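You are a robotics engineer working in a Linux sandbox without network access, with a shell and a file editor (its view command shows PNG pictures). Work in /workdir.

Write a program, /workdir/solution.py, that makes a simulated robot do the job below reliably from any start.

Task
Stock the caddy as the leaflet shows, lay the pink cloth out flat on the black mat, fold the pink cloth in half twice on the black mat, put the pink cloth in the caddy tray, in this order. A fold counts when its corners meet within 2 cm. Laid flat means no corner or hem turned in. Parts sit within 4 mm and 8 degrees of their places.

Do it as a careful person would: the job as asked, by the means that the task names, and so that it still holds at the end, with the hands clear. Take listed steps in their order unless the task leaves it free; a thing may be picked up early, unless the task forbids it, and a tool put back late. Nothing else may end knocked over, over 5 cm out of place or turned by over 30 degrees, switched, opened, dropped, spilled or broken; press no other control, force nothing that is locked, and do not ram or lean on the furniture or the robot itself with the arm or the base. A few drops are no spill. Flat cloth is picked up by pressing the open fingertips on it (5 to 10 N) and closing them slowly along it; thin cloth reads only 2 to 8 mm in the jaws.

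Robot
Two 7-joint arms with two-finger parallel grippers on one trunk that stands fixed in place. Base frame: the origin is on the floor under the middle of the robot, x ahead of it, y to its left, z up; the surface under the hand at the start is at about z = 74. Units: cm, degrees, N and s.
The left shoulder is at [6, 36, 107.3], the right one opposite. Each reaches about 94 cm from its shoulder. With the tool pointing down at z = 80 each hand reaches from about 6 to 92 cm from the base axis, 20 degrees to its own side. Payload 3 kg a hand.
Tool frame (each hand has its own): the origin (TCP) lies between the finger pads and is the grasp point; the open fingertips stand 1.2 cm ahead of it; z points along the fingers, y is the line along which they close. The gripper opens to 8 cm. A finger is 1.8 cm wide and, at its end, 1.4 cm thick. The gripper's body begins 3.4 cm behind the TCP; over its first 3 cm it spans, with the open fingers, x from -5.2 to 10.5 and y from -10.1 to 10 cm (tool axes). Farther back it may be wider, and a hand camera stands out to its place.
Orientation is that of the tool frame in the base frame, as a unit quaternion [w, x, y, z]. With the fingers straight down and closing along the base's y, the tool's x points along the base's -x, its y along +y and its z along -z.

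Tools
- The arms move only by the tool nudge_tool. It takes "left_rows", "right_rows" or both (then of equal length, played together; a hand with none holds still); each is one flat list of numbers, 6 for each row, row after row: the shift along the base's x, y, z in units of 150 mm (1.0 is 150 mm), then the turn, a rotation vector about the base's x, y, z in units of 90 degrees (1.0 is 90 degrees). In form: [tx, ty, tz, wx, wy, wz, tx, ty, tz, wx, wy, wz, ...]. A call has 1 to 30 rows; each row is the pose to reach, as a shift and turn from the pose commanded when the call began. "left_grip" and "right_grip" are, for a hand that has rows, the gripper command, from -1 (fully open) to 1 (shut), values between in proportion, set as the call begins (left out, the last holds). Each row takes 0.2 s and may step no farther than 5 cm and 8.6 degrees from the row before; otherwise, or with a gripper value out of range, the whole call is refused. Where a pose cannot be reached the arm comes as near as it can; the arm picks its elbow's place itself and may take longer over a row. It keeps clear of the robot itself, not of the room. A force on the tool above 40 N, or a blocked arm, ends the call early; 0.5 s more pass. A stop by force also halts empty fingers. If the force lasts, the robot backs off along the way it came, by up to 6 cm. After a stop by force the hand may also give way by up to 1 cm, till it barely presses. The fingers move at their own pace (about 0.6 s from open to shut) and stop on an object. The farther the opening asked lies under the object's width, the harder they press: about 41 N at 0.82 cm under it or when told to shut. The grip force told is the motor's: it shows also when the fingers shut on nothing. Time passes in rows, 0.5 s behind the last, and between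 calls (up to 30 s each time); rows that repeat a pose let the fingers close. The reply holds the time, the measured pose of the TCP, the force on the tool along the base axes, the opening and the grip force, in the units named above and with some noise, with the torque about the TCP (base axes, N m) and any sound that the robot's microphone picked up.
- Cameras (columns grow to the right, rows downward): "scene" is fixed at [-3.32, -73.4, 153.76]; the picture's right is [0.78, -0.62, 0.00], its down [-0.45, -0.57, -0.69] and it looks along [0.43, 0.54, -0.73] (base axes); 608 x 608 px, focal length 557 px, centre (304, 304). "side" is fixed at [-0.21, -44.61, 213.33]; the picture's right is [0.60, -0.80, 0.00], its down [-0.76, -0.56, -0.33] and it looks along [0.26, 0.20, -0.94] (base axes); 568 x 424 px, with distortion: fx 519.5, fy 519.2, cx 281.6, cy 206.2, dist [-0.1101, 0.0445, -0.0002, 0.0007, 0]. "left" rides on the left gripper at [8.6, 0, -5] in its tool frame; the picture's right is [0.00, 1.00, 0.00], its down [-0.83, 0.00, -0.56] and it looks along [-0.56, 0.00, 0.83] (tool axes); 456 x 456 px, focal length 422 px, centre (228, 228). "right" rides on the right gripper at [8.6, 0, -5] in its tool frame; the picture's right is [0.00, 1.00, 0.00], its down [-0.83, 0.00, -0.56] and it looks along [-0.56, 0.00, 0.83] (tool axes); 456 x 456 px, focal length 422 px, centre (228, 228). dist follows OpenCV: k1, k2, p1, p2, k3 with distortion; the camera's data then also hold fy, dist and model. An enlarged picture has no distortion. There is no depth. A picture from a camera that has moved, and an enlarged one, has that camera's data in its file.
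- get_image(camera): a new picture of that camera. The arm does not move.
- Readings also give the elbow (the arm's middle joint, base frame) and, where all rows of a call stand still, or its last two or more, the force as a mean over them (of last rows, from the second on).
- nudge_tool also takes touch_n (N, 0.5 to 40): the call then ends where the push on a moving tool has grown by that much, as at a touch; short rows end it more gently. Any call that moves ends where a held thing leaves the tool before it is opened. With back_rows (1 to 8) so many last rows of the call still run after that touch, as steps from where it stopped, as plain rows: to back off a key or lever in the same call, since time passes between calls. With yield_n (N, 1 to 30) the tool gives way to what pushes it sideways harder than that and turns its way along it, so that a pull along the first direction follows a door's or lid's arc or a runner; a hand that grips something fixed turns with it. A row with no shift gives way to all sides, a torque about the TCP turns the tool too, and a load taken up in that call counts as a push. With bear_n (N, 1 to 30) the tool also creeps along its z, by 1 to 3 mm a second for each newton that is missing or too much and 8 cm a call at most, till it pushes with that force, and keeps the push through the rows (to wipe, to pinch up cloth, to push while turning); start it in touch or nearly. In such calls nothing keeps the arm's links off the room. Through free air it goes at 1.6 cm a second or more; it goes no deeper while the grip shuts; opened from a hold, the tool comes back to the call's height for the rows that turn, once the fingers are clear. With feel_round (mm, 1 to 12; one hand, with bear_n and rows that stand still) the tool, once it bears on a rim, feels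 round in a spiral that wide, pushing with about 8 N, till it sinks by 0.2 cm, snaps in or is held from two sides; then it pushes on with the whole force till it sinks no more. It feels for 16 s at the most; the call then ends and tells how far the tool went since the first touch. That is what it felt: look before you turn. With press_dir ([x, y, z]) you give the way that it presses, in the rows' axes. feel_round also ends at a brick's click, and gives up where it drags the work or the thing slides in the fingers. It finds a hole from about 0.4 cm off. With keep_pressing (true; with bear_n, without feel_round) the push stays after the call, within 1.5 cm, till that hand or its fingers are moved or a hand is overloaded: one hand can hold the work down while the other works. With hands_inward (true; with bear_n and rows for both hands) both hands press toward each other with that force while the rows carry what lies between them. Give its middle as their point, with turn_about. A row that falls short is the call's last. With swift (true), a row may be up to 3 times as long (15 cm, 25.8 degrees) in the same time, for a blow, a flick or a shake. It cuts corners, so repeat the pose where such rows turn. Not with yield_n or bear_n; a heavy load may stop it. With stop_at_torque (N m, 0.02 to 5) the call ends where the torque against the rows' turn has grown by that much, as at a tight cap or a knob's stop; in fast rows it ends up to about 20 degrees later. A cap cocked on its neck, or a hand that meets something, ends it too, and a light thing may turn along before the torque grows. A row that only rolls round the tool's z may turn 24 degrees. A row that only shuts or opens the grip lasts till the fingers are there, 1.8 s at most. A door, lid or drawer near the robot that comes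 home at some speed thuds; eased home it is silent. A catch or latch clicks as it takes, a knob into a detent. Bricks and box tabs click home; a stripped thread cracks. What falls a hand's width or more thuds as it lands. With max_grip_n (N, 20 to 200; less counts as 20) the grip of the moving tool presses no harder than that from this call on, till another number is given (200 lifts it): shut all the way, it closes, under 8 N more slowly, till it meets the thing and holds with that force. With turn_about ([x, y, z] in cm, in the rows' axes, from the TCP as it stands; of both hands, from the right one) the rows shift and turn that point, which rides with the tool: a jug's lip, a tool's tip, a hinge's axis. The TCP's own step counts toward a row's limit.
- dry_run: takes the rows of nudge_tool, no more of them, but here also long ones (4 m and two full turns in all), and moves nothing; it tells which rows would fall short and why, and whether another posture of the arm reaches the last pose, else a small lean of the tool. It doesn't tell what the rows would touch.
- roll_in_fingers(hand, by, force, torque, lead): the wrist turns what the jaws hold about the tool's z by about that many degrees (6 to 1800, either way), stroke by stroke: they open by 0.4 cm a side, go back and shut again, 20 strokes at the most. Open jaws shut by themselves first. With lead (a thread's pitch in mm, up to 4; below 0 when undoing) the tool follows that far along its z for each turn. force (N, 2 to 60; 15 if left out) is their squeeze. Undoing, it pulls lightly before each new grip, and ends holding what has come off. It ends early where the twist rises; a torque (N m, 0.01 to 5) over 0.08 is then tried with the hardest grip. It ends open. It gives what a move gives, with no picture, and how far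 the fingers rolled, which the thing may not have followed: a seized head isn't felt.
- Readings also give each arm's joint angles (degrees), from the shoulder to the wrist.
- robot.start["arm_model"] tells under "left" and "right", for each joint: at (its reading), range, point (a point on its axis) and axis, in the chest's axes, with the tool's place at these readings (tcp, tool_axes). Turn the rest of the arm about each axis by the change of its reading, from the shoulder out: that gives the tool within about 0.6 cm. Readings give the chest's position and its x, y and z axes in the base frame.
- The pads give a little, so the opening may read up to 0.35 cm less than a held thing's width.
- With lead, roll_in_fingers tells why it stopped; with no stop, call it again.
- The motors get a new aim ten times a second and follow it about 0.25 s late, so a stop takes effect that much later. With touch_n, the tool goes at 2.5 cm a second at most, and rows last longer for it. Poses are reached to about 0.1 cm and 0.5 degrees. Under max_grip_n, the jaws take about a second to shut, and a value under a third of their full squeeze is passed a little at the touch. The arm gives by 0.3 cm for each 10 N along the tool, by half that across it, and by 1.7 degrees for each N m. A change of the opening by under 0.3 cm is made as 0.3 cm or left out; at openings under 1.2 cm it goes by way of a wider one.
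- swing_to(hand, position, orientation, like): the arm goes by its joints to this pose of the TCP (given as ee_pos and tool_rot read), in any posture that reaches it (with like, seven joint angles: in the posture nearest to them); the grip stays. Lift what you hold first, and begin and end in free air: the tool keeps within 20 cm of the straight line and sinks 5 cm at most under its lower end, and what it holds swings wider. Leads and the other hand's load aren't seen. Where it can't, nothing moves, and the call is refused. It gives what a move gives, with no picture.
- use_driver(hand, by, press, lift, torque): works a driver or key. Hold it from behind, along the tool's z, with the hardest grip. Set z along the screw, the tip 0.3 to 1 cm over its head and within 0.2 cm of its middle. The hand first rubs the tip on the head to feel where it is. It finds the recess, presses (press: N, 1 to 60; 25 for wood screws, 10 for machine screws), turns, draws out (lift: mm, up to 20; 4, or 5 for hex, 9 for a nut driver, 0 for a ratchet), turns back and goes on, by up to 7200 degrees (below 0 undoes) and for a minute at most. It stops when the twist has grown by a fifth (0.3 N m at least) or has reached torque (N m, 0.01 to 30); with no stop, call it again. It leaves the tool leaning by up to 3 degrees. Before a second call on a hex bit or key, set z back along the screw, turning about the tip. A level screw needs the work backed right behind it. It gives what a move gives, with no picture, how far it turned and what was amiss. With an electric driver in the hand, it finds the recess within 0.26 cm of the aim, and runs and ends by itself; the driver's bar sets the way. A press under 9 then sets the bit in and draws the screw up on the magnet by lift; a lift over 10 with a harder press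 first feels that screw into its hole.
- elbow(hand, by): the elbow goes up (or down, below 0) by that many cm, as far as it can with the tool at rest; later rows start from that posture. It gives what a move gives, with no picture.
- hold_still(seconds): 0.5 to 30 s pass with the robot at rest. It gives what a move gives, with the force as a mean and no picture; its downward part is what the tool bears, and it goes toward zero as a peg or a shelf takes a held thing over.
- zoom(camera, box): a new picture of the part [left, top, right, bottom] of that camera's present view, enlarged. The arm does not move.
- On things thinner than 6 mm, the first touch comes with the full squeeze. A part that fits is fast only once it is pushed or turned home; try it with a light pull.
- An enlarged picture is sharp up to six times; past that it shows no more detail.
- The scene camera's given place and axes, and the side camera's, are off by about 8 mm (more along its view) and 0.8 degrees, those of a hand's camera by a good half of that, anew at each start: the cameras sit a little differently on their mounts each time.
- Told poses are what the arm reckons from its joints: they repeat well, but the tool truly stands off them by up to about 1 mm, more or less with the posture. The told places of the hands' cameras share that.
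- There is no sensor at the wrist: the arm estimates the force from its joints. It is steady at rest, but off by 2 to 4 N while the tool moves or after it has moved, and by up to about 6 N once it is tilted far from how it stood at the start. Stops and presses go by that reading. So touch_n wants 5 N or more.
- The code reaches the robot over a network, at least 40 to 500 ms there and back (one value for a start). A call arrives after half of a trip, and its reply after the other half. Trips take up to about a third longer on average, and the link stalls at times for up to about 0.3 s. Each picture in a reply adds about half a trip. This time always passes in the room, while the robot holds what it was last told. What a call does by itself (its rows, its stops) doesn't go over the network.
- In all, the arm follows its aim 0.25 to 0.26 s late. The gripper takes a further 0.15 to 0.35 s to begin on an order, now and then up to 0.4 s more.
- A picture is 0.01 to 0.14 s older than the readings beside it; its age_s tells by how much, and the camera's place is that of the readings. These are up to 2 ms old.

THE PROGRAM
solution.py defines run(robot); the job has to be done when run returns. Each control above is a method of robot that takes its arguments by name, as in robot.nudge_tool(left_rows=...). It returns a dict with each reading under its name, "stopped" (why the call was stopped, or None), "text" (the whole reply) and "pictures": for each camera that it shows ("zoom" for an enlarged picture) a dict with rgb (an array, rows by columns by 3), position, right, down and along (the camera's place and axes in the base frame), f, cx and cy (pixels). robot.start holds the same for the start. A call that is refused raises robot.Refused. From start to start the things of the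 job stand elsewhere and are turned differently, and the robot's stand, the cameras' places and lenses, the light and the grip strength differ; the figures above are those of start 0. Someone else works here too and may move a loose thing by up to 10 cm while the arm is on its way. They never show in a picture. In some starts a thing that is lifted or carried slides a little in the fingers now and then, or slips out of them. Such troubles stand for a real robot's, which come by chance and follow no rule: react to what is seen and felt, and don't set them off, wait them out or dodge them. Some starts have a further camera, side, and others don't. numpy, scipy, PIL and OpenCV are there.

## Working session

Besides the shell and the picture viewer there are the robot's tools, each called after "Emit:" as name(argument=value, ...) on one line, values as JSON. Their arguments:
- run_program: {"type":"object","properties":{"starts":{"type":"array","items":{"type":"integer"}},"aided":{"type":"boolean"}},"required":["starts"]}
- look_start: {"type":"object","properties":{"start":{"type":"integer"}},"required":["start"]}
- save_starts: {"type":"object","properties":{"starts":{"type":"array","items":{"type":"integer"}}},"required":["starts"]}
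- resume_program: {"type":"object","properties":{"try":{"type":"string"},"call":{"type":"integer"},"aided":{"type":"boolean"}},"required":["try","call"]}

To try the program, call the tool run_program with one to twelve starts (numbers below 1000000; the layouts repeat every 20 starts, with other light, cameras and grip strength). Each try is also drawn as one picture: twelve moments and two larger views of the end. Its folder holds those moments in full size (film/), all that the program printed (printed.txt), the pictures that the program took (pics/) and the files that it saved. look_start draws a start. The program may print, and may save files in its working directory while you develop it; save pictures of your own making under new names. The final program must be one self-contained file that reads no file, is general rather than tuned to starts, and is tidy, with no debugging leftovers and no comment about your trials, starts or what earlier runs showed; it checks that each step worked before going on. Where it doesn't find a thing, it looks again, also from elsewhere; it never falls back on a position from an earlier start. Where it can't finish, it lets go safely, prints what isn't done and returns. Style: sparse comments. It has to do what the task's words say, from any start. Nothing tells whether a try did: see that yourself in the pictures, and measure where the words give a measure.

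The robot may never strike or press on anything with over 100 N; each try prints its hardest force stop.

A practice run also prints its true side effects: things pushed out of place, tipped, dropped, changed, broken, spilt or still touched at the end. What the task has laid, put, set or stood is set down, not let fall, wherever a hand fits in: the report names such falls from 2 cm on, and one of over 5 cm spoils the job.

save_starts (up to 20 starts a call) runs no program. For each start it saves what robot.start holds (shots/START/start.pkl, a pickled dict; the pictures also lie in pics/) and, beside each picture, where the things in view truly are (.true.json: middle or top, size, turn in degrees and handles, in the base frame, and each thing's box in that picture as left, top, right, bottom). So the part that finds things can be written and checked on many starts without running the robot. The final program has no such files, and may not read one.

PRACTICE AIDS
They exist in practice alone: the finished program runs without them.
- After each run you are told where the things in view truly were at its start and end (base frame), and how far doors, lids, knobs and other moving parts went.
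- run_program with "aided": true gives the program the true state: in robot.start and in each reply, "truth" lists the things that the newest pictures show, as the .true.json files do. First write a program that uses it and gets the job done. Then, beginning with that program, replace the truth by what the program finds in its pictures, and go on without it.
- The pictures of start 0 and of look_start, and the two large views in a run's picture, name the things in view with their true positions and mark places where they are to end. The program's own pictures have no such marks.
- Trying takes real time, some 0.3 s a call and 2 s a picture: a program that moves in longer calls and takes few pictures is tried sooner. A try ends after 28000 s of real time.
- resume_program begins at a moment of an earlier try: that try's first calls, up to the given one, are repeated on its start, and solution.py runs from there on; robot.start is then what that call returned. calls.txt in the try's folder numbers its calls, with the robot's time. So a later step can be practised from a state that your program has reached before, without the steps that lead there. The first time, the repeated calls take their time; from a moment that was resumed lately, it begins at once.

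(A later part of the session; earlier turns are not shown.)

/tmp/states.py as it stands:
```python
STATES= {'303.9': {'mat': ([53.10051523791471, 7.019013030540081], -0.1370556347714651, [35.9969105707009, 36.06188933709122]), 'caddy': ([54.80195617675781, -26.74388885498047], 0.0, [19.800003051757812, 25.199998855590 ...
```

View /workdir/v/m.png

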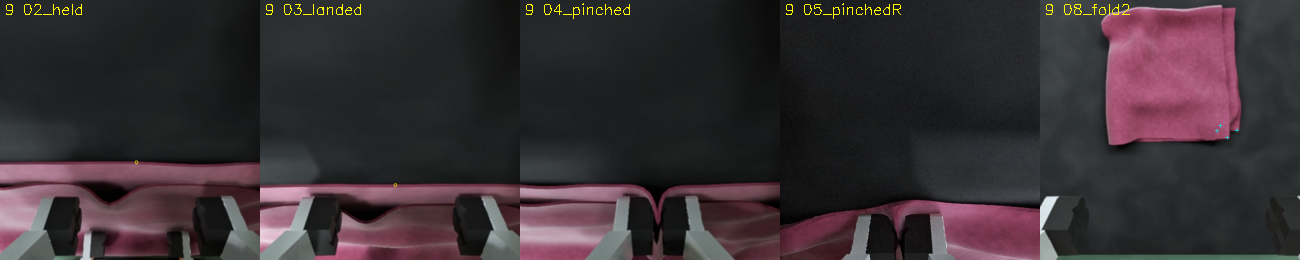

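```bash
cd /workdir && cat mk2.sh lg.sh && wc -l src2/*.py && cat src2/a_base.py src2/b_vision.py
```

```text
#!/bin/bash
# mk2.sh testfile [try:call ...]
cd /workdir; T=${1:-src2/t_run.py}; shift
python3 - "$@" > /tmp/states.py <<'PY'
import sys
S={}
for a in sys.argv[1:]:
    r,c=a.split(':'); t=[l.split()[1] for l in open(f'/workdir/runs/{r}/calls.txt') if l.split()[0]==c][0]
    S[t]=eval([l for l in open(f'/workdir/runs/{r}/log.txt') if l.startswith('STATE')][0][6:])
print('STATES=',repr(S))
PY
cat src2/[a-s]_*.py /tmp/states.py src2/t_dev.py $T > solution.py; python3 -m pyflakes solution.py 2>/dev/null | grep -v "imported but" ; python3 -c "import ast;ast.parse(open('/workdir/solution.py').read())"
#!/bin/bash
# lg.sh RUN [regex] [width]
for d in $(ls -d /workdir/runs/$1* | sort -V); do echo "== ${d##*/}"; grep -v ^STATE $d/log.txt | grep -E "${2:-.}" | cut -c1-${3:-230}; done
  197 src2/a_base.py
  261 src2/b_vision.py
  100 src2/c_bench.py
  128 src2/d_stock.py
   82 src2/e_shape.py
  152 src2/f_hands.py
   89 src2/g_spread.py
   80 src2/h_fold.py
   22 src2/t_air.py
   41 src2/t_data.py
   61 src2/t_dev.py
    7 src2/t_pile.py
   20 src2/t_run.py
   16 src2/t_stock.py
   34 src2/t_x.py
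 1290 total
"""Stocks the caddy, lays the pink cloth flat, folds it twice and puts it in the tray. Units: cm, degrees, N."""
from collections import namedtuple

import cv2
import numpy as np
from scipy import ndimage, optimize
from scipy.spatial.transform import Rotation

LEFT, RIGHT = "left", "right"
HANDS = (LEFT, RIGHT)
SIDE = {LEFT: 1, RIGHT: -1}
OTHER = {LEFT: RIGHT, RIGHT: LEFT}
SHOULDER = {LEFT: np.array([6.0, 36.0, 107.3]), RIGHT: np.array([6.0, -36.0, 107.3])}
TOOL_DOWN = Rotation.from_quat([0, 1, 0, 0])
CAMERA_IN_TOOL = np.array([8.6, 0.0, -5.0])
CAMERA_TILT = 34.2
FINGERTIP = 1.2


class Failed(Exception):
    """A step did not work."""


def vec(*values):
    return np.array(values, float)


def norm(v):
    return float(np.linalg.norm(v))


def unit(v):
    return np.asarray(v, float) / max(norm(v), 1e-9)


def heading(degrees):
    return vec(np.cos(np.radians(degrees)), np.sin(np.radians(degrees)))


def bearing(v):
    return float(np.degrees(np.arctan2(v[1], v[0])))


def wrap(angle, period=360.0):
    return (angle + period / 2) % period - period / 2


def cross(a, b):
    return a[..., 0] * b[..., 1] - a[..., 1] * b[..., 0]


def pose(xy, z, yaw=0.0, pitch=0.0, roll=0.0):
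    """Fingers down at yaw, pitch, roll 0; pitch tips them toward the heading, away from the hand camera."""
    return vec(xy[0], xy[1], z, yaw, pitch, roll)


def attitude(p):
    return Rotation.from_euler("ZYX", [p[3], -p[4], p[5]], degrees=True) * TOOL_DOWN


def stretch_of(hand, p):
    """How far the wrist is from the shoulder in this pose."""
    fingers = attitude(p).apply([0, 0, 1])
    flange = p[:3] - 20.7 * fingers - SHOULDER[hand]
    axial = flange @ fingers
    return float(np.hypot(axial, norm(flange - axial * fingers) - 8.8))


def leaned(hand, p, most=30, sideways=True):
    """The pose, with the fingers tipped away from the shoulder or toward it as far as the arm's reach asks for."""
    outward = heading(bearing(p[:2] - SHOULDER[hand][:2]) - p[3]) * (1 if stretch_of(hand, p) > 45 else -1)
    outward = outward if sideways else vec(np.sign(outward[0]), 0)
    for lean in range(0, most + 1, 2):
        tipped = p + vec(0, 0, 0, 0, *outward * lean)
        if 25 < stretch_of(hand, tipped) < 69.5:
            break
    return tipped


def usable_yaw(hand, xy, yaw):
    """The same heading as a yaw that the last joint can take at this place, or None."""
    outward = bearing(np.asarray(xy) - SHOULDER[hand][:2])
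    turn = wrap(SIDE[hand] * (yaw - outward) + 45) - 45
    return outward + SIDE[hand] * turn if -185 < turn < 95 else None


def look_pose(hand, xy, z, distance, yaw=0.0, off_centre=8):
    """A pose whose camera looks at (xy, z) from this distance, as steeply as the arm's reach allows."""
    outward = bearing(xy - SHOULDER[hand][:2])
    for tilt in range(0, 56, 4):
        for turn in (yaw,) if tilt <= off_centre else (yaw, outward):
            back = np.radians(max(0, tilt - off_centre))
            p = pose(xy - heading(turn) * distance * np.sin(back), z + distance * np.cos(back), turn, tilt - CAMERA_TILT)
            p[:3] -= attitude(p).apply(CAMERA_IN_TOOL)
            if stretch_of(hand, p) < 68.5:
                return p
    return p


def shifted(p, dx=0.0, dy=0.0, dz=0.0):
    return p + vec(dx, dy, dz, 0, 0, 0)


def at_height(p, z):
    return shifted(p, dz=z - p[2])


class Arms:
    """Moves the hands along straight paths through absolute poses."""

    def __init__(self, robot):
        self.robot = robot
        self.reading = robot.start
        self.aim = {h: self.measured(h, 0.0) for h in HANDS}

    def measured(self, hand, near_yaw=None):
        w, x, y, z = self.reading[hand + "_tool_rot"]
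        yaw, pitch, roll = (Rotation.from_quat([x, y, z, w]) * TOOL_DOWN.inv()).as_euler("ZYX", degrees=True)
        near_yaw = self.aim[hand][3] if near_yaw is None else near_yaw
        return vec(*self.reading[hand + "_ee_pos"], near_yaw + wrap(yaw - near_yaw), -pitch, roll)

    def width(self, hand):
        return self.reading[hand + "_width"]

    def force(self, hand):
        return vec(*self.reading[hand + "_contact_force"])

    def _samples(self, paths, step, turn):
        rows = {h: [] for h in paths}
        last = {h: self.aim[h] for h in paths}
        for goals in zip(*paths.values()):
            goals = dict(zip(paths, goals))
            n = max(max(norm((goals[h] - last[h])[:3]) / step, norm((goals[h] - last[h])[3:]) / turn) for h in paths)
            n = max(1, int(np.ceil(n - 1e-6)))
            for h in paths:
                rows[h] += [last[h] + (goals[h] - last[h]) * k / n for k in range(1, n + 1)]
            last = goals
        return rows

    def _rows(self, hand, poses):
        start = self.aim[hand]
        turns = [(attitude(p) * attitude(start).inv()).as_rotvec(degrees=True) for p in poses]
        return [float(v) for p, w in zip(poses, turns) for v in (*(p - start)[:3] / 15, *w / 90)]

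    def follow(self, paths, step=4.5, turn=7.5, opening=None, **options):
        """Plays one list of poses per hand together. Returns why it stopped, or None."""
        rows = self._samples(paths, step, turn)
        total, done = len(next(iter(rows.values()))), 0
        while done < total:
            count = min(30, total - done, int(165 / turn))
            call = dict(options)
            for h in paths:
                call[h + "_rows"] = self._rows(h, rows[h][done:done + count])
                if opening is not None:
                    call[h + "_grip"] = float(np.clip(1 - opening / 4, -1, 1))
            self.reading = self.robot.nudge_tool(**call)
            done += count
            stopped = self.reading["stopped"]
            for h in paths:
                self.aim[h] = rows[h][done - 1]
                now = self.measured(h)
                off = max(norm((now - self.aim[h])[:3]), norm((now - self.aim[h])[3:]) / 5)
                if stopped or off > 0.4 or "bear_n" in options:
                    self.aim[h] = now
                if off > 1.5 and not stopped and "bear_n" not in options:
                    stopped = "out of reach"
            if stopped:
                return stopped
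        return None

    def move(self, hand, *poses, **options):
        return self.follow({hand: poses}, **options)

    def swing(self, hand, p, joints):
        x, y, z, w = attitude(p).as_quat()
        try:
            self.reading = self.robot.swing_to(hand=hand, position=p[:3].tolist(), orientation=[w, x, y, z],
                                               like=joints.tolist())
            self.aim[hand] = self.measured(hand, p[3])
        except self.robot.Refused as refusal:
            print(f"the {hand} arm keeps its posture: {refusal}")

    def set_opening(self, hands, opening, rows=1, **options):
        return self.follow({h: [self.aim[h]] * rows for h in hands}, opening=opening, **options)

    def wait(self, seconds):
        self.reading = self.robot.hold_still(seconds=seconds)

    def picture(self, camera):
        return self.robot.get_image(camera=camera)["pictures"][camera]

    def settle(self, hand):
        """Takes out what the hand stands off its aim, in free air."""
        goal = self.aim[hand]
        if norm((self.measured(hand) - goal)[:2]) > 0.06:
            self.aim[hand] = self.measured(hand)
            self.move(hand, shifted(goal, dz=0.4), goal)


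# ---------------------------------------------------------------- pictures

TABLE = 74.0
MAT_TOP = TABLE + 0.3
DECK = TABLE + 3.3


class View:
    """A picture of a hand camera. mount is the camera's shift and turn from its told place, in its own axes."""

    def __init__(self, picture, mount, opening=8.0):
        self.rgb = np.asarray(picture["rgb"], np.float32)[..., :3]
        self.smooth = cv2.GaussianBlur(self.rgb, (0, 0), 0.8)
        self.hsv = cv2.cvtColor(self.smooth, cv2.COLOR_RGB2HSV)
        self.f = picture["f"]
        self.centre = vec(picture["cx"], picture["cy"]) - 0.5
        self.told_place = vec(*picture["position"])
        self.told_axes = np.array([picture["right"], picture["down"], picture["along"]], float).T
        self.remount(mount)
        rows, cols = np.indices(self.rgb.shape[:2])
        across, down = np.abs(cols - self.centre[0]) / self.f, (rows - self.centre[1]) / self.f
        self.clear = (down < 0.27) | (across < (opening / 2 - 0.4) / 11)

    def remount(self, mount):
        self.place = self.told_place + self.told_axes @ mount[:3]
        self.axes = self.told_axes @ Rotation.from_rotvec(mount[3:], degrees=True).as_matrix()

    def project(self, xy, z):
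        xy = np.asarray(xy, float)
        points = np.concatenate([xy, np.broadcast_to(z, xy.shape[:-1])[..., None]], -1)
        local = (points - self.place) @ self.axes
        return self.centre + self.f * local[..., :2] / np.maximum(local[..., 2:], 1e-3)

    def ground(self, pixels, z):
        flat = (np.asarray(pixels, float) - self.centre) / self.f
        rays = np.concatenate([flat, np.ones_like(flat[..., :1])], -1) @ self.axes.T
        return self.place[:2] + rays[..., :2] * ((z - self.place[2]) / np.minimum(rays[..., 2], -1e-3))[..., None]

    def sample(self, image, xy, z):
        """The image's values at points of the level z (xy: rows by columns by 2); 0 outside the picture."""
        return cv2.remap(image.astype(np.float32), self.project(xy, z).astype(np.float32), None, cv2.INTER_LINEAR)

    def sees(self, xy, z):
        return self.sample(self.clear, xy, z) > 0.99

    def hue_mask(self, low, high, saturation):
        hue, sat, value = cv2.split(self.hsv)
        return ((hue - low) % 360 <= (high - low) % 360) & (sat > saturation) & (value > 20) & self.clear

    def table_mask(self):
        return self.hue_mask(72, 190, 0.1)

    def dark_mask(self):
        rgb, table = self.smooth, self.table_mask()
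        level = np.median(rgb[table][:, 1]) if table.sum() > 500 else 140.0
        spread = rgb.max(2) - rgb.min(2)
        return (rgb[..., 1] < 0.68 * level) & (spread < 0.24 * rgb.max(2) + 2) & self.clear


class Plan:
    """A grid over a part of a level plane; rows run along x and columns along y."""

    def __init__(self, centre, half, cell):
        self.cell = cell
        self.origin = np.asarray(centre, float) - half
        steps = np.arange(int(2 * half / cell) + 1) * cell
        self.xy = self.origin + np.stack(np.meshgrid(steps, steps, indexing="ij"), -1)

    def outlines(self, mask):
        """The outlines of the mask's pieces, largest first, counter-clockwise."""
        found, _ = cv2.findContours(mask.astype(np.uint8), cv2.RETR_EXTERNAL, cv2.CHAIN_APPROX_NONE)
        found = [self.origin + c[:, 0, ::-1] * self.cell for c in sorted(found, key=cv2.contourArea, reverse=True)]
        return [c if signed_area(c) > 0 else c[::-1] for c in found if len(c) > 8]

    def disc(self, radius):
        n = 2 * int(round(radius / self.cell)) + 1
        return cv2.getStructuringElement(cv2.MORPH_ELLIPSE, (n, n))

    def opened(self, mask, radius):
        return cv2.morphologyEx(mask.astype(np.uint8), cv2.MORPH_OPEN, self.disc(radius)) > 0

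    def closed(self, mask, radius):
        return cv2.morphologyEx(mask.astype(np.uint8), cv2.MORPH_CLOSE, self.disc(radius)) > 0

    def at(self, image, xy):
        index = np.clip(np.round((np.asarray(xy) - self.origin) / self.cell).astype(int), 0, len(image) - 1)
        return image[index[..., 0], index[..., 1]]


def signed_area(outline):
    return float(cross(outline, np.roll(outline, -1, 0)).sum() / 2)


class Box:
    """A rectangle on the table. Its u axis is the one nearest to the base's x."""

    def __init__(self, centre, yaw, size):
        quarter = round(yaw / 90)
        self.centre = np.asarray(centre, float)
        self.yaw = yaw - 90 * quarter
        self.size = np.asarray(size, float)[::-1 if quarter % 2 else 1]
        self.u, self.v = heading(self.yaw), heading(self.yaw + 90)

    @classmethod
    def around(cls, points):
        centre, size, yaw = cv2.minAreaRect(np.asarray(points, np.float32))
        return cls(centre, yaw, size)

    def point(self, u, v):
        return self.centre + np.multiply.outer(u, self.u) + np.multiply.outer(v, self.v)

    def local(self, xy):
        return (np.asarray(xy) - self.centre) @ np.array([self.u, self.v]).T

    def sides(self):
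        """The outward normal, distance from the middle and half length of each side."""
        a, b = self.size / 2
        return [(self.u, a, b), (self.v, b, a), (-self.u, a, b), (-self.v, b, a)]


def find_mat(views):
    """The box round the largest dark patch that the table surrounds, and whether all of it was in view."""
    plan = Plan((60, 0), 75, 0.4)
    dark = sum(v.sample(v.dark_mask(), plan.xy, MAT_TOP) for v in views)
    table = sum(v.sample(v.table_mask(), plan.xy, MAT_TOP) for v in views)
    seen = sum(v.sees(plan.xy, MAT_TOP).astype(int) for v in views)
    best, best_score = (None, False), 0
    for outline in plan.outlines(plan.opened(plan.closed(dark > 0.45 * np.maximum(seen, 1), 0.4), 2.0))[:6]:
        box = Box.around(outline)
        rims = [box.centre + n * (d + 1.8) + np.outer(np.linspace(-h, h, 20), (-n[1], n[0])) for n, d, h in box.sides()]
        framed = [np.mean(plan.at(table, rim) > 0.5) for rim in rims]
        score = signed_area(outline) * np.mean(framed) ** 2
        if box.size.max() < 48 and score > max(best_score, 30):
            best, best_score = (box, min(framed) > 0.3 and box.size.min() > 0.9 * box.size.max()), score
    return best


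def mat_edge_pixels(view, mat, window):
    """For each side of the mat, the pixels at which its edge shows against the table."""
    across = np.arange(-window - 0.6, window + 0.6, 0.04)
    dark, table = view.dark_mask(), view.table_mask()
    found = []
    for normal, distance, half in mat.sides():
        along = np.arange(-half + 2, half - 2, 0.8)
        xy = mat.centre + np.outer(along, (-normal[1], normal[0]))[:, None] + np.outer(distance + across, normal)
        green = view.sample(view.rgb[..., 1], xy, MAT_TOP)
        inside, outside = view.sample(dark, xy, MAT_TOP), view.sample(table, xy, MAT_TOP)
        slope = ndimage.gaussian_filter1d(green, 2.5, axis=1, order=1)
        fit = (np.roll(inside, 12, 1) > 0.9) & (np.roll(outside, -12, 1) > 0.9)
        slope = np.where(fit, slope, 0)[:, 14:-14]
        peak = slope.argmax(1)
        good = slope.max(1) > 1.5
        found.append(view.project(xy[np.arange(len(xy)), peak + 14][good], MAT_TOP))
    return found


def calibrate(views, mat, mounts):
    """Fits the hand cameras' mounts and the mat's place so that all views agree on the mat's edges."""
    def unpack(x):
        return Box(x[12:14], x[14], x[15:17]), {LEFT: x[:6], RIGHT: x[6:12]}

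    def residuals(x):
        box, trial = unpack(x)
        errors = [x[:12] / 0.45]
        for (hand, view), sides in zip(views, edges):
            view.remount(trial[hand])
            for (normal, distance, _), pixels in zip(box.sides(), sides):
                flank_shows = (view.place[:2] - box.centre) @ normal > distance
                xy = view.ground(pixels, TABLE if flank_shows else MAT_TOP)
                errors.append(((xy - box.centre) @ normal - distance) / 0.15)
        return np.concatenate(errors)

    x = np.concatenate([mounts[LEFT], mounts[RIGHT], mat.centre, [mat.yaw], mat.size])
    for window in (2.2, 0.6):
        mat, mounts = unpack(x)
        for hand, view in views:
            view.remount(mounts[hand])
        edges = [mat_edge_pixels(view, mat, window) for _, view in views]
        x = optimize.least_squares(residuals, x, loss="soft_l1", f_scale=1.0).x
    errors = np.abs(residuals(x)[12:]) * 0.15
    return (*unpack(x), float(np.median(errors)) if len(errors) > 150 else np.inf)


def find_caddy(view):
    """The box round the caddy and whether all of it is in view."""
    plan = Plan(view.ground(view.centre, DECK), 45, 0.2)
    orange = view.sample(view.hue_mask(8, 42, 0.5), plan.xy, DECK) > 0.5
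    inner = cv2.erode(view.sees(plan.xy, DECK).astype(np.uint8), plan.disc(0.6))
    for outline in plan.outlines(plan.opened(plan.closed(orange, 0.6), 1.6))[:1]:
        if signed_area(outline) > 60:
            return Box.around(outline), plan.at(inner, outline).mean() > 0.97
    return None, False


def find_hole(view, near, radius, search):
    """The middle of the hole of this radius in the caddy's deck within search of near, or None."""
    plan = Plan(near, search + radius + 1, 0.08)
    light = np.log(view.sample(view.smooth[..., :2].sum(2), plan.xy, DECK) + 20)
    deck = view.sample(view.hue_mask(8, 46, 0.4), plan.xy, DECK)
    spokes = np.array([heading(a) for a in np.arange(0, 360, 10)])
    score = np.zeros_like(light)
    for spoke in spokes:
        inner, outer = (tuple(-np.round(spoke * (radius + d) / plan.cell).astype(int)) for d in (-0.16, 0.16))
        step = np.roll(light, outer, (0, 1)) - np.roll(light, inner, (0, 1))
        score += np.clip(step / 0.25, -1, 1) * np.roll(deck, outer, (0, 1)) / len(spokes)
    score[np.linalg.norm(plan.xy - near, axis=2) > search] = 0
    if score.max() < 0.65:
        return None
    centre = plan.xy.reshape(-1, 2)[score.argmax()]
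    xy = centre + spokes[:, None] * (radius + np.arange(-0.45, 0.45, 0.02))[:, None]
    slope = ndimage.gaussian_filter1d(view.sample(view.rgb[..., :2].sum(2), xy, DECK), 2.5, axis=1, order=1)[:, 8:-8]
    rim = xy[np.arange(len(xy)), slope.argmax(1) + 8]
    fit = optimize.least_squares(lambda c: np.linalg.norm(rim - c[:2], axis=1) - c[2], [*centre, radius],
                                 loss="cauchy", f_scale=0.03).x
    return fit[:2] if abs(fit[2] - radius) < 0.12 else None


# cap: heights and radii of the coloured top; grip: the TCP's height over the part's foot; hole: its hole's radius
Part = namedtuple("Part", "name hue saturation cap diameter height grip hole")
PARTS = (
    Part("spray bottle", (200, 242), 0.3, ((10.1, 0.72), (11.5, 0.72)), 3.8, 11.5, 8.4, 2.0),
    Part("glue stick", (246, 305), 0.2, ((5.8, 1.35), (9.2, 1.35)), 2.7, 9.2, 8.5, 1.45),
    Part("oil dropper", (33, 66), 0.42, ((5.2, 0.95), (6.2, 0.95), (8.8, 0.3)), 1.9, 8.8, 6.1, 1.05),
    Part("tube of needles", (345, 15), 0.42, ((3.4, 0.7), (8.6, 0.75)), 1.5, 8.6, 7.0, 0.8),
)


def part_mask(view, part):
    low, high = part.hue
    orange = view.hue_mask(12, 40, 0.6)
    if 30 < low < 60 and orange.sum() > 4000:
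        low = max(low, np.median(view.hsv[orange][:, 0]) + 8)
    return view.hue_mask(low, high, part.saturation)


def find_part(view, part, foot=TABLE):
    """Places where the part may stand, best first, each with how well a patch of its colour matches its cap."""
    level = foot + np.mean([z for z, _ in part.cap])
    scale = view.f / norm(view.place - vec(*view.ground(view.centre, level), level))
    gap = cv2.getStructuringElement(cv2.MORPH_ELLIPSE, (2 * int(0.2 * scale) + 1,) * 2)
    mask = cv2.morphologyEx(part_mask(view, part).astype(np.uint8), cv2.MORPH_CLOSE, gap)
    mask = cv2.morphologyEx(mask, cv2.MORPH_OPEN, gap)
    _, labels, stats, centroids = cv2.connectedComponentsWithStats(mask)
    ring = np.array([heading(a) for a in range(0, 360, 15)])
    places = []
    for k in np.argsort(-stats[1:, cv2.CC_STAT_AREA])[:8] + 1:
        area = stats[k, cv2.CC_STAT_AREA]
        target = xy = view.ground(centroids[k], level)
        if area < 20 or norm(xy - view.place[:2]) > 70:
            continue
        for _ in range(3):
            cap = np.concatenate([view.project(xy + r * ring, foot + z) for z, r in part.cap])
            hull = cv2.convexHull(cap.astype(np.float32))
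            m = cv2.moments(hull)
            xy = xy + target - view.ground(vec(m["m10"], m["m01"]) / m["m00"], level)
        model = cv2.fillConvexPoly(np.zeros_like(mask), np.round(hull * 16).astype(np.int32), 1, shift=4) > 0
        common = (model & (labels == k)).sum()
        places.append((xy, common / (max(model.sum(), m["m00"]) + area - common)))
    return sorted((p for p in places if p[1] > 0.12), key=lambda p: -p[1])
```

```bash
cd /workdir && cat src2/c_bench.py src2/d_stock.py
```

```text
# ---------------------------------------------------------------- the bench

CLEAR = TABLE + 17


class Bench:
    """Finds the mat and the caddy, and learns how the hand cameras sit."""

    def __init__(self, robot):
        self.arms = Arms(robot)
        self.mounts = {h: np.zeros(6) for h in HANDS}
        self.postures = {}
        self.mat = self.caddy = None

    def view(self, hand):
        return View(self.arms.picture(hand), self.mounts[hand], self.arms.width(hand))

    def travel(self, goals, height=CLEAR, exact=True, **options):
        """Takes the hands to their goals by way of a safe height."""
        paths = {}
        for hand, goal in goals.items():
            start = self.arms.aim[hand]
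            paths[hand] = [at_height(start, max(start[2], height)), at_height(goal, max(goal[2], height)), goal]
        keep = [k for k in range(3) if k == 1 or any(norm(p[k] - (p[1] if k else self.arms.aim[h])) > 0.01
                                                     for h, p in paths.items())]
        stopped = self.arms.follow({h: [p[k] for k in keep] for h, p in paths.items()}, **options)
        if stopped and exact:
            raise Failed(f"the hand did not get to its place: {stopped}")

    def look(self, hand, xy, z, distance, **options):
        self.travel({hand: look_pose(hand, xy, z, distance, **options)}, exact=False, opening=8)
        return self.view(hand)

    def rest_pose(self, hand):
        return pose((42, 46 * SIDE[hand]), 110)

    def rest(self, *hands):
        """Takes the hands out of the way, and back to their usual posture if the elbow has wandered."""
        self.travel({h: self.rest_pose(h) for h in hands}, exact=False, opening=8)
        for hand in hands:
            joints = vec(*self.arms.reading[hand + "_joint angles"])
            if np.abs(joints - self.postures.setdefault(hand, joints)).max() > 45:
                self.arms.swing(hand, self.rest_pose(hand), self.postures[hand])

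    def survey(self):
        self.arms.follow({h: [at_height(self.arms.aim[h], 112), pose((46, y), 122, 0, -22)]
                          for h, y in ((LEFT, 14), (RIGHT, -28))}, opening=8)
        views = [(h, self.view(h)) for h in HANDS]
        mat, whole = find_mat([v for _, v in views])
        for spot in (vec(65, 0), vec(55, 30), vec(55, -40), vec(75, 20), vec(75, -20)):
            if whole:
                break
            spot = spot if mat is None else (mat.centre * 3 + spot) / 4
            hand = LEFT if spot[1] > 0 else RIGHT
            self.rest(OTHER[hand])
            views.append((hand, self.look(hand, spot, TABLE, 58)))
            mat, whole = find_mat([v for _, v in views])
        if not whole:
            raise Failed("the black mat was not found")
        self.mat = mat
        for spread in (0, 3):
            views += self.corner_views(spread)
            self.mat, self.mounts, error = calibrate(views, mat, self.mounts)
            if error < 0.08:
                return
        raise Failed("the hand cameras could not be lined up with the mat")

    def corner_views(self, spread):
        """Both hands look at the mat's near corners from several sides and heights."""
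        views = []
        for yaw, distance, pitch in ((-60, 32, None), (-60, 0, 0), (0, 22, None), (60, 0, 0), (60, 32, None), (0, 46, None)):
            goals = {}
            for hand in HANDS:
                corner = self.mat.point(-self.mat.size[0] / 2, SIDE[hand] * self.mat.size[1] / 2)
                spot = corner + vec(5 + spread, SIDE[hand])
                if pitch is None:
                    goals[hand] = look_pose(hand, spot, TABLE, max(distance, 28), yaw)
                else:
                    goals[hand] = pose(spot - 6 * heading(yaw) + vec(3, 0), CLEAR + 2, yaw, pitch)
            if goals[LEFT][1] - goals[RIGHT][1] > 30:
                self.travel(goals, exact=False)
                views += [(h, self.view(h)) for h in HANDS]
        return views

    def locate_caddy(self):
        self.rest(LEFT)
        guess = self.mat.point(0, -self.mat.size[1]) if self.caddy is None else self.caddy.centre
        for offset in ((-6, 0), (0, -15), (10, 10), (-15, 15)):
            view = self.look(RIGHT, guess + offset, TABLE, 54)
            box, whole = find_caddy(view)
            if whole:
                self.caddy = box
                return view
            guess = guess if box is None else box.centre
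        raise Failed("the caddy was not found")

    def in_caddy(self, xy, margin=0.0):
        return bool((np.abs(self.caddy.local(xy)) < self.caddy.size / 2 + margin).all())


# ---------------------------------------------------------------- stocking the caddy

HOLE_FLOOR = TABLE + 0.7


class Stocker:
    """Stands each part in the hole of its size, in the leaflet's order, with the right hand."""

    def __init__(self, bench):
        self.bench, self.arms = bench, bench.arms
        self.places, self.holes = {}, {}

    def run(self):
        self.overview()
        for part in PARTS:
            for _ in range(6):
                try:
                    self.stock(part)
                    break
                except Failed as trouble:
                    print(f"{part.name}: {trouble}; trying again")
                    self.arms.set_opening([RIGHT], min(8, part.diameter + 2), rows=2)
                    self.overview()
            else:
                raise Failed(f"the {part.name} is not in the caddy")

    def overview(self):
        view = self.bench.locate_caddy()
        for part in PARTS:
            hole = find_hole(view, self.bench.caddy.centre, part.hole, 15)
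            if hole is not None:
                self.holes[part] = hole
            places = self.loose(view, part)
            if places:
                self.places[part] = places[0]
        self.last_overview = view

    def loose(self, view, part):
        return [xy for xy, _ in find_part(view, part) if not self.bench.in_caddy(xy)]

    def look_down(self, xy, z, yaw=0.0):
        return self.bench.look(RIGHT, xy, z, 23, yaw=yaw, off_centre=20)

    def stock(self, part):
        if part not in self.holes:
            raise Failed("its hole was not seen")
        view = self.look_down(self.holes[part], DECK + 2)
        if self.seated(view, part):
            return
        hole = find_hole(view, self.holes[part], part.hole, 2.0)
        if hole is None:
            raise Failed("its hole is not where it was")
        self.holes[part] = hole
        self.pick(part, *self.locate(part))
        self.insert(part)
        if not self.seated(self.look_down(hole, DECK + 2), part):
            raise Failed("it does not stand in its hole")
        self.places[part] = hole

    def seated(self, view, part):
        return any(match > 0.5 and norm(xy - self.holes[part]) < 0.7 for xy, match in find_part(view, part, HOLE_FLOOR))

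    def candidates(self, part):
        yield from self.loose(self.last_overview, part)[:3]
        for u, v in ((-16, 0), (-12, -22), (-12, 22), (5, -24), (8, 20)):
            yield from self.loose(self.bench.look(RIGHT, self.bench.caddy.point(u, v), TABLE, 44), part)[:2]

    def locate(self, part):
        """Where the part stands, seen from straight above, and the yaw to take it with."""
        for xy in self.candidates(part):
            for _ in range(3):
                yaw = self.grasp_yaw(part, xy)
                view = self.look_down(xy, TABLE + part.height - 2, yaw)
                found = [(p, match) for p, match in find_part(view, part) if match > 0.3 and not self.bench.in_caddy(p)]
                if not found:
                    break
                xy, match = found[0]
                if norm(xy - view.place[:2]) < 1.2:
                    if match > 0.62:
                        return xy, yaw
                    break
        raise Failed("it was not found standing")

    def neighbours(self, part):
        return [(xy, other) for other, xy in self.places.items() if other != part]

    def grasp_yaw(self, part, xy):
        """The yaw nearest to straight ahead at which the fingers keep clear of the other parts."""
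        def room(yaw):
            tips = [xy + side * (part.diameter / 2 + d) * heading(yaw + 90) for side in (-1, 1) for d in (1.5, 3)]
            return min([2.2] + [norm(t - q) - other.diameter / 2 for t in tips for q, other in self.neighbours(part)])
        return max(range(-45, 135, 15), key=lambda yaw: room(yaw) - abs(yaw) / 300)

    def pick(self, part, xy, yaw):
        grasp = pose(xy, TABLE + part.grip, yaw)
        self.bench.travel({RIGHT: at_height(grasp, TABLE + 15)}, height=TABLE + 15, opening=part.diameter + 2)
        if not any(norm(p - xy) < 1.1 for p, _ in find_part(self.bench.view(RIGHT), part)):
            raise Failed("it has been moved")
        self.arms.settle(RIGHT)
        if self.arms.move(RIGHT, grasp, step=1.0, touch_n=6):
            raise Failed("the fingers met something on the way down")
        self.arms.set_opening([RIGHT], 0, rows=3)
        if abs(self.arms.width(RIGHT) - part.diameter) > 0.5:
            raise Failed(f"the jaws closed to {self.arms.width(RIGHT)} cm")

    def check_hold(self, part):
        if self.arms.width(RIGHT) < part.diameter - 0.6:
            raise Failed("it slipped out of the fingers")

    def insert(self, part):
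        start, hole = self.arms.aim[RIGHT], self.holes[part]
        way = np.linspace(start[:2], hole, 30)
        tops = [HOLE_FLOOR + other.height for q, other in self.neighbours(part)
                if np.linalg.norm(way - q, axis=1).min() < 5.5]
        height = max(tops + [DECK]) + 1.5 + part.grip
        self.bench.travel({RIGHT: pose(hole, DECK + 0.7 + part.grip, self.bench.caddy.yaw)}, height=height, step=3)
        self.check_hold(part)
        self.arms.settle(RIGHT)
        bottom = HOLE_FLOOR + part.grip
        self.arms.move(RIGHT, at_height(self.arms.aim[RIGHT], bottom - 0.5), step=0.3, touch_n=6)
        for radius in (4, 8):
            if self.arms.aim[RIGHT][2] < bottom + 1.2:
                break
            self.arms.move(RIGHT, self.arms.aim[RIGHT], bear_n=10, feel_round=radius)
            self.check_hold(part)
        self.arms.set_opening([RIGHT], part.diameter + 1.2, rows=2)
```

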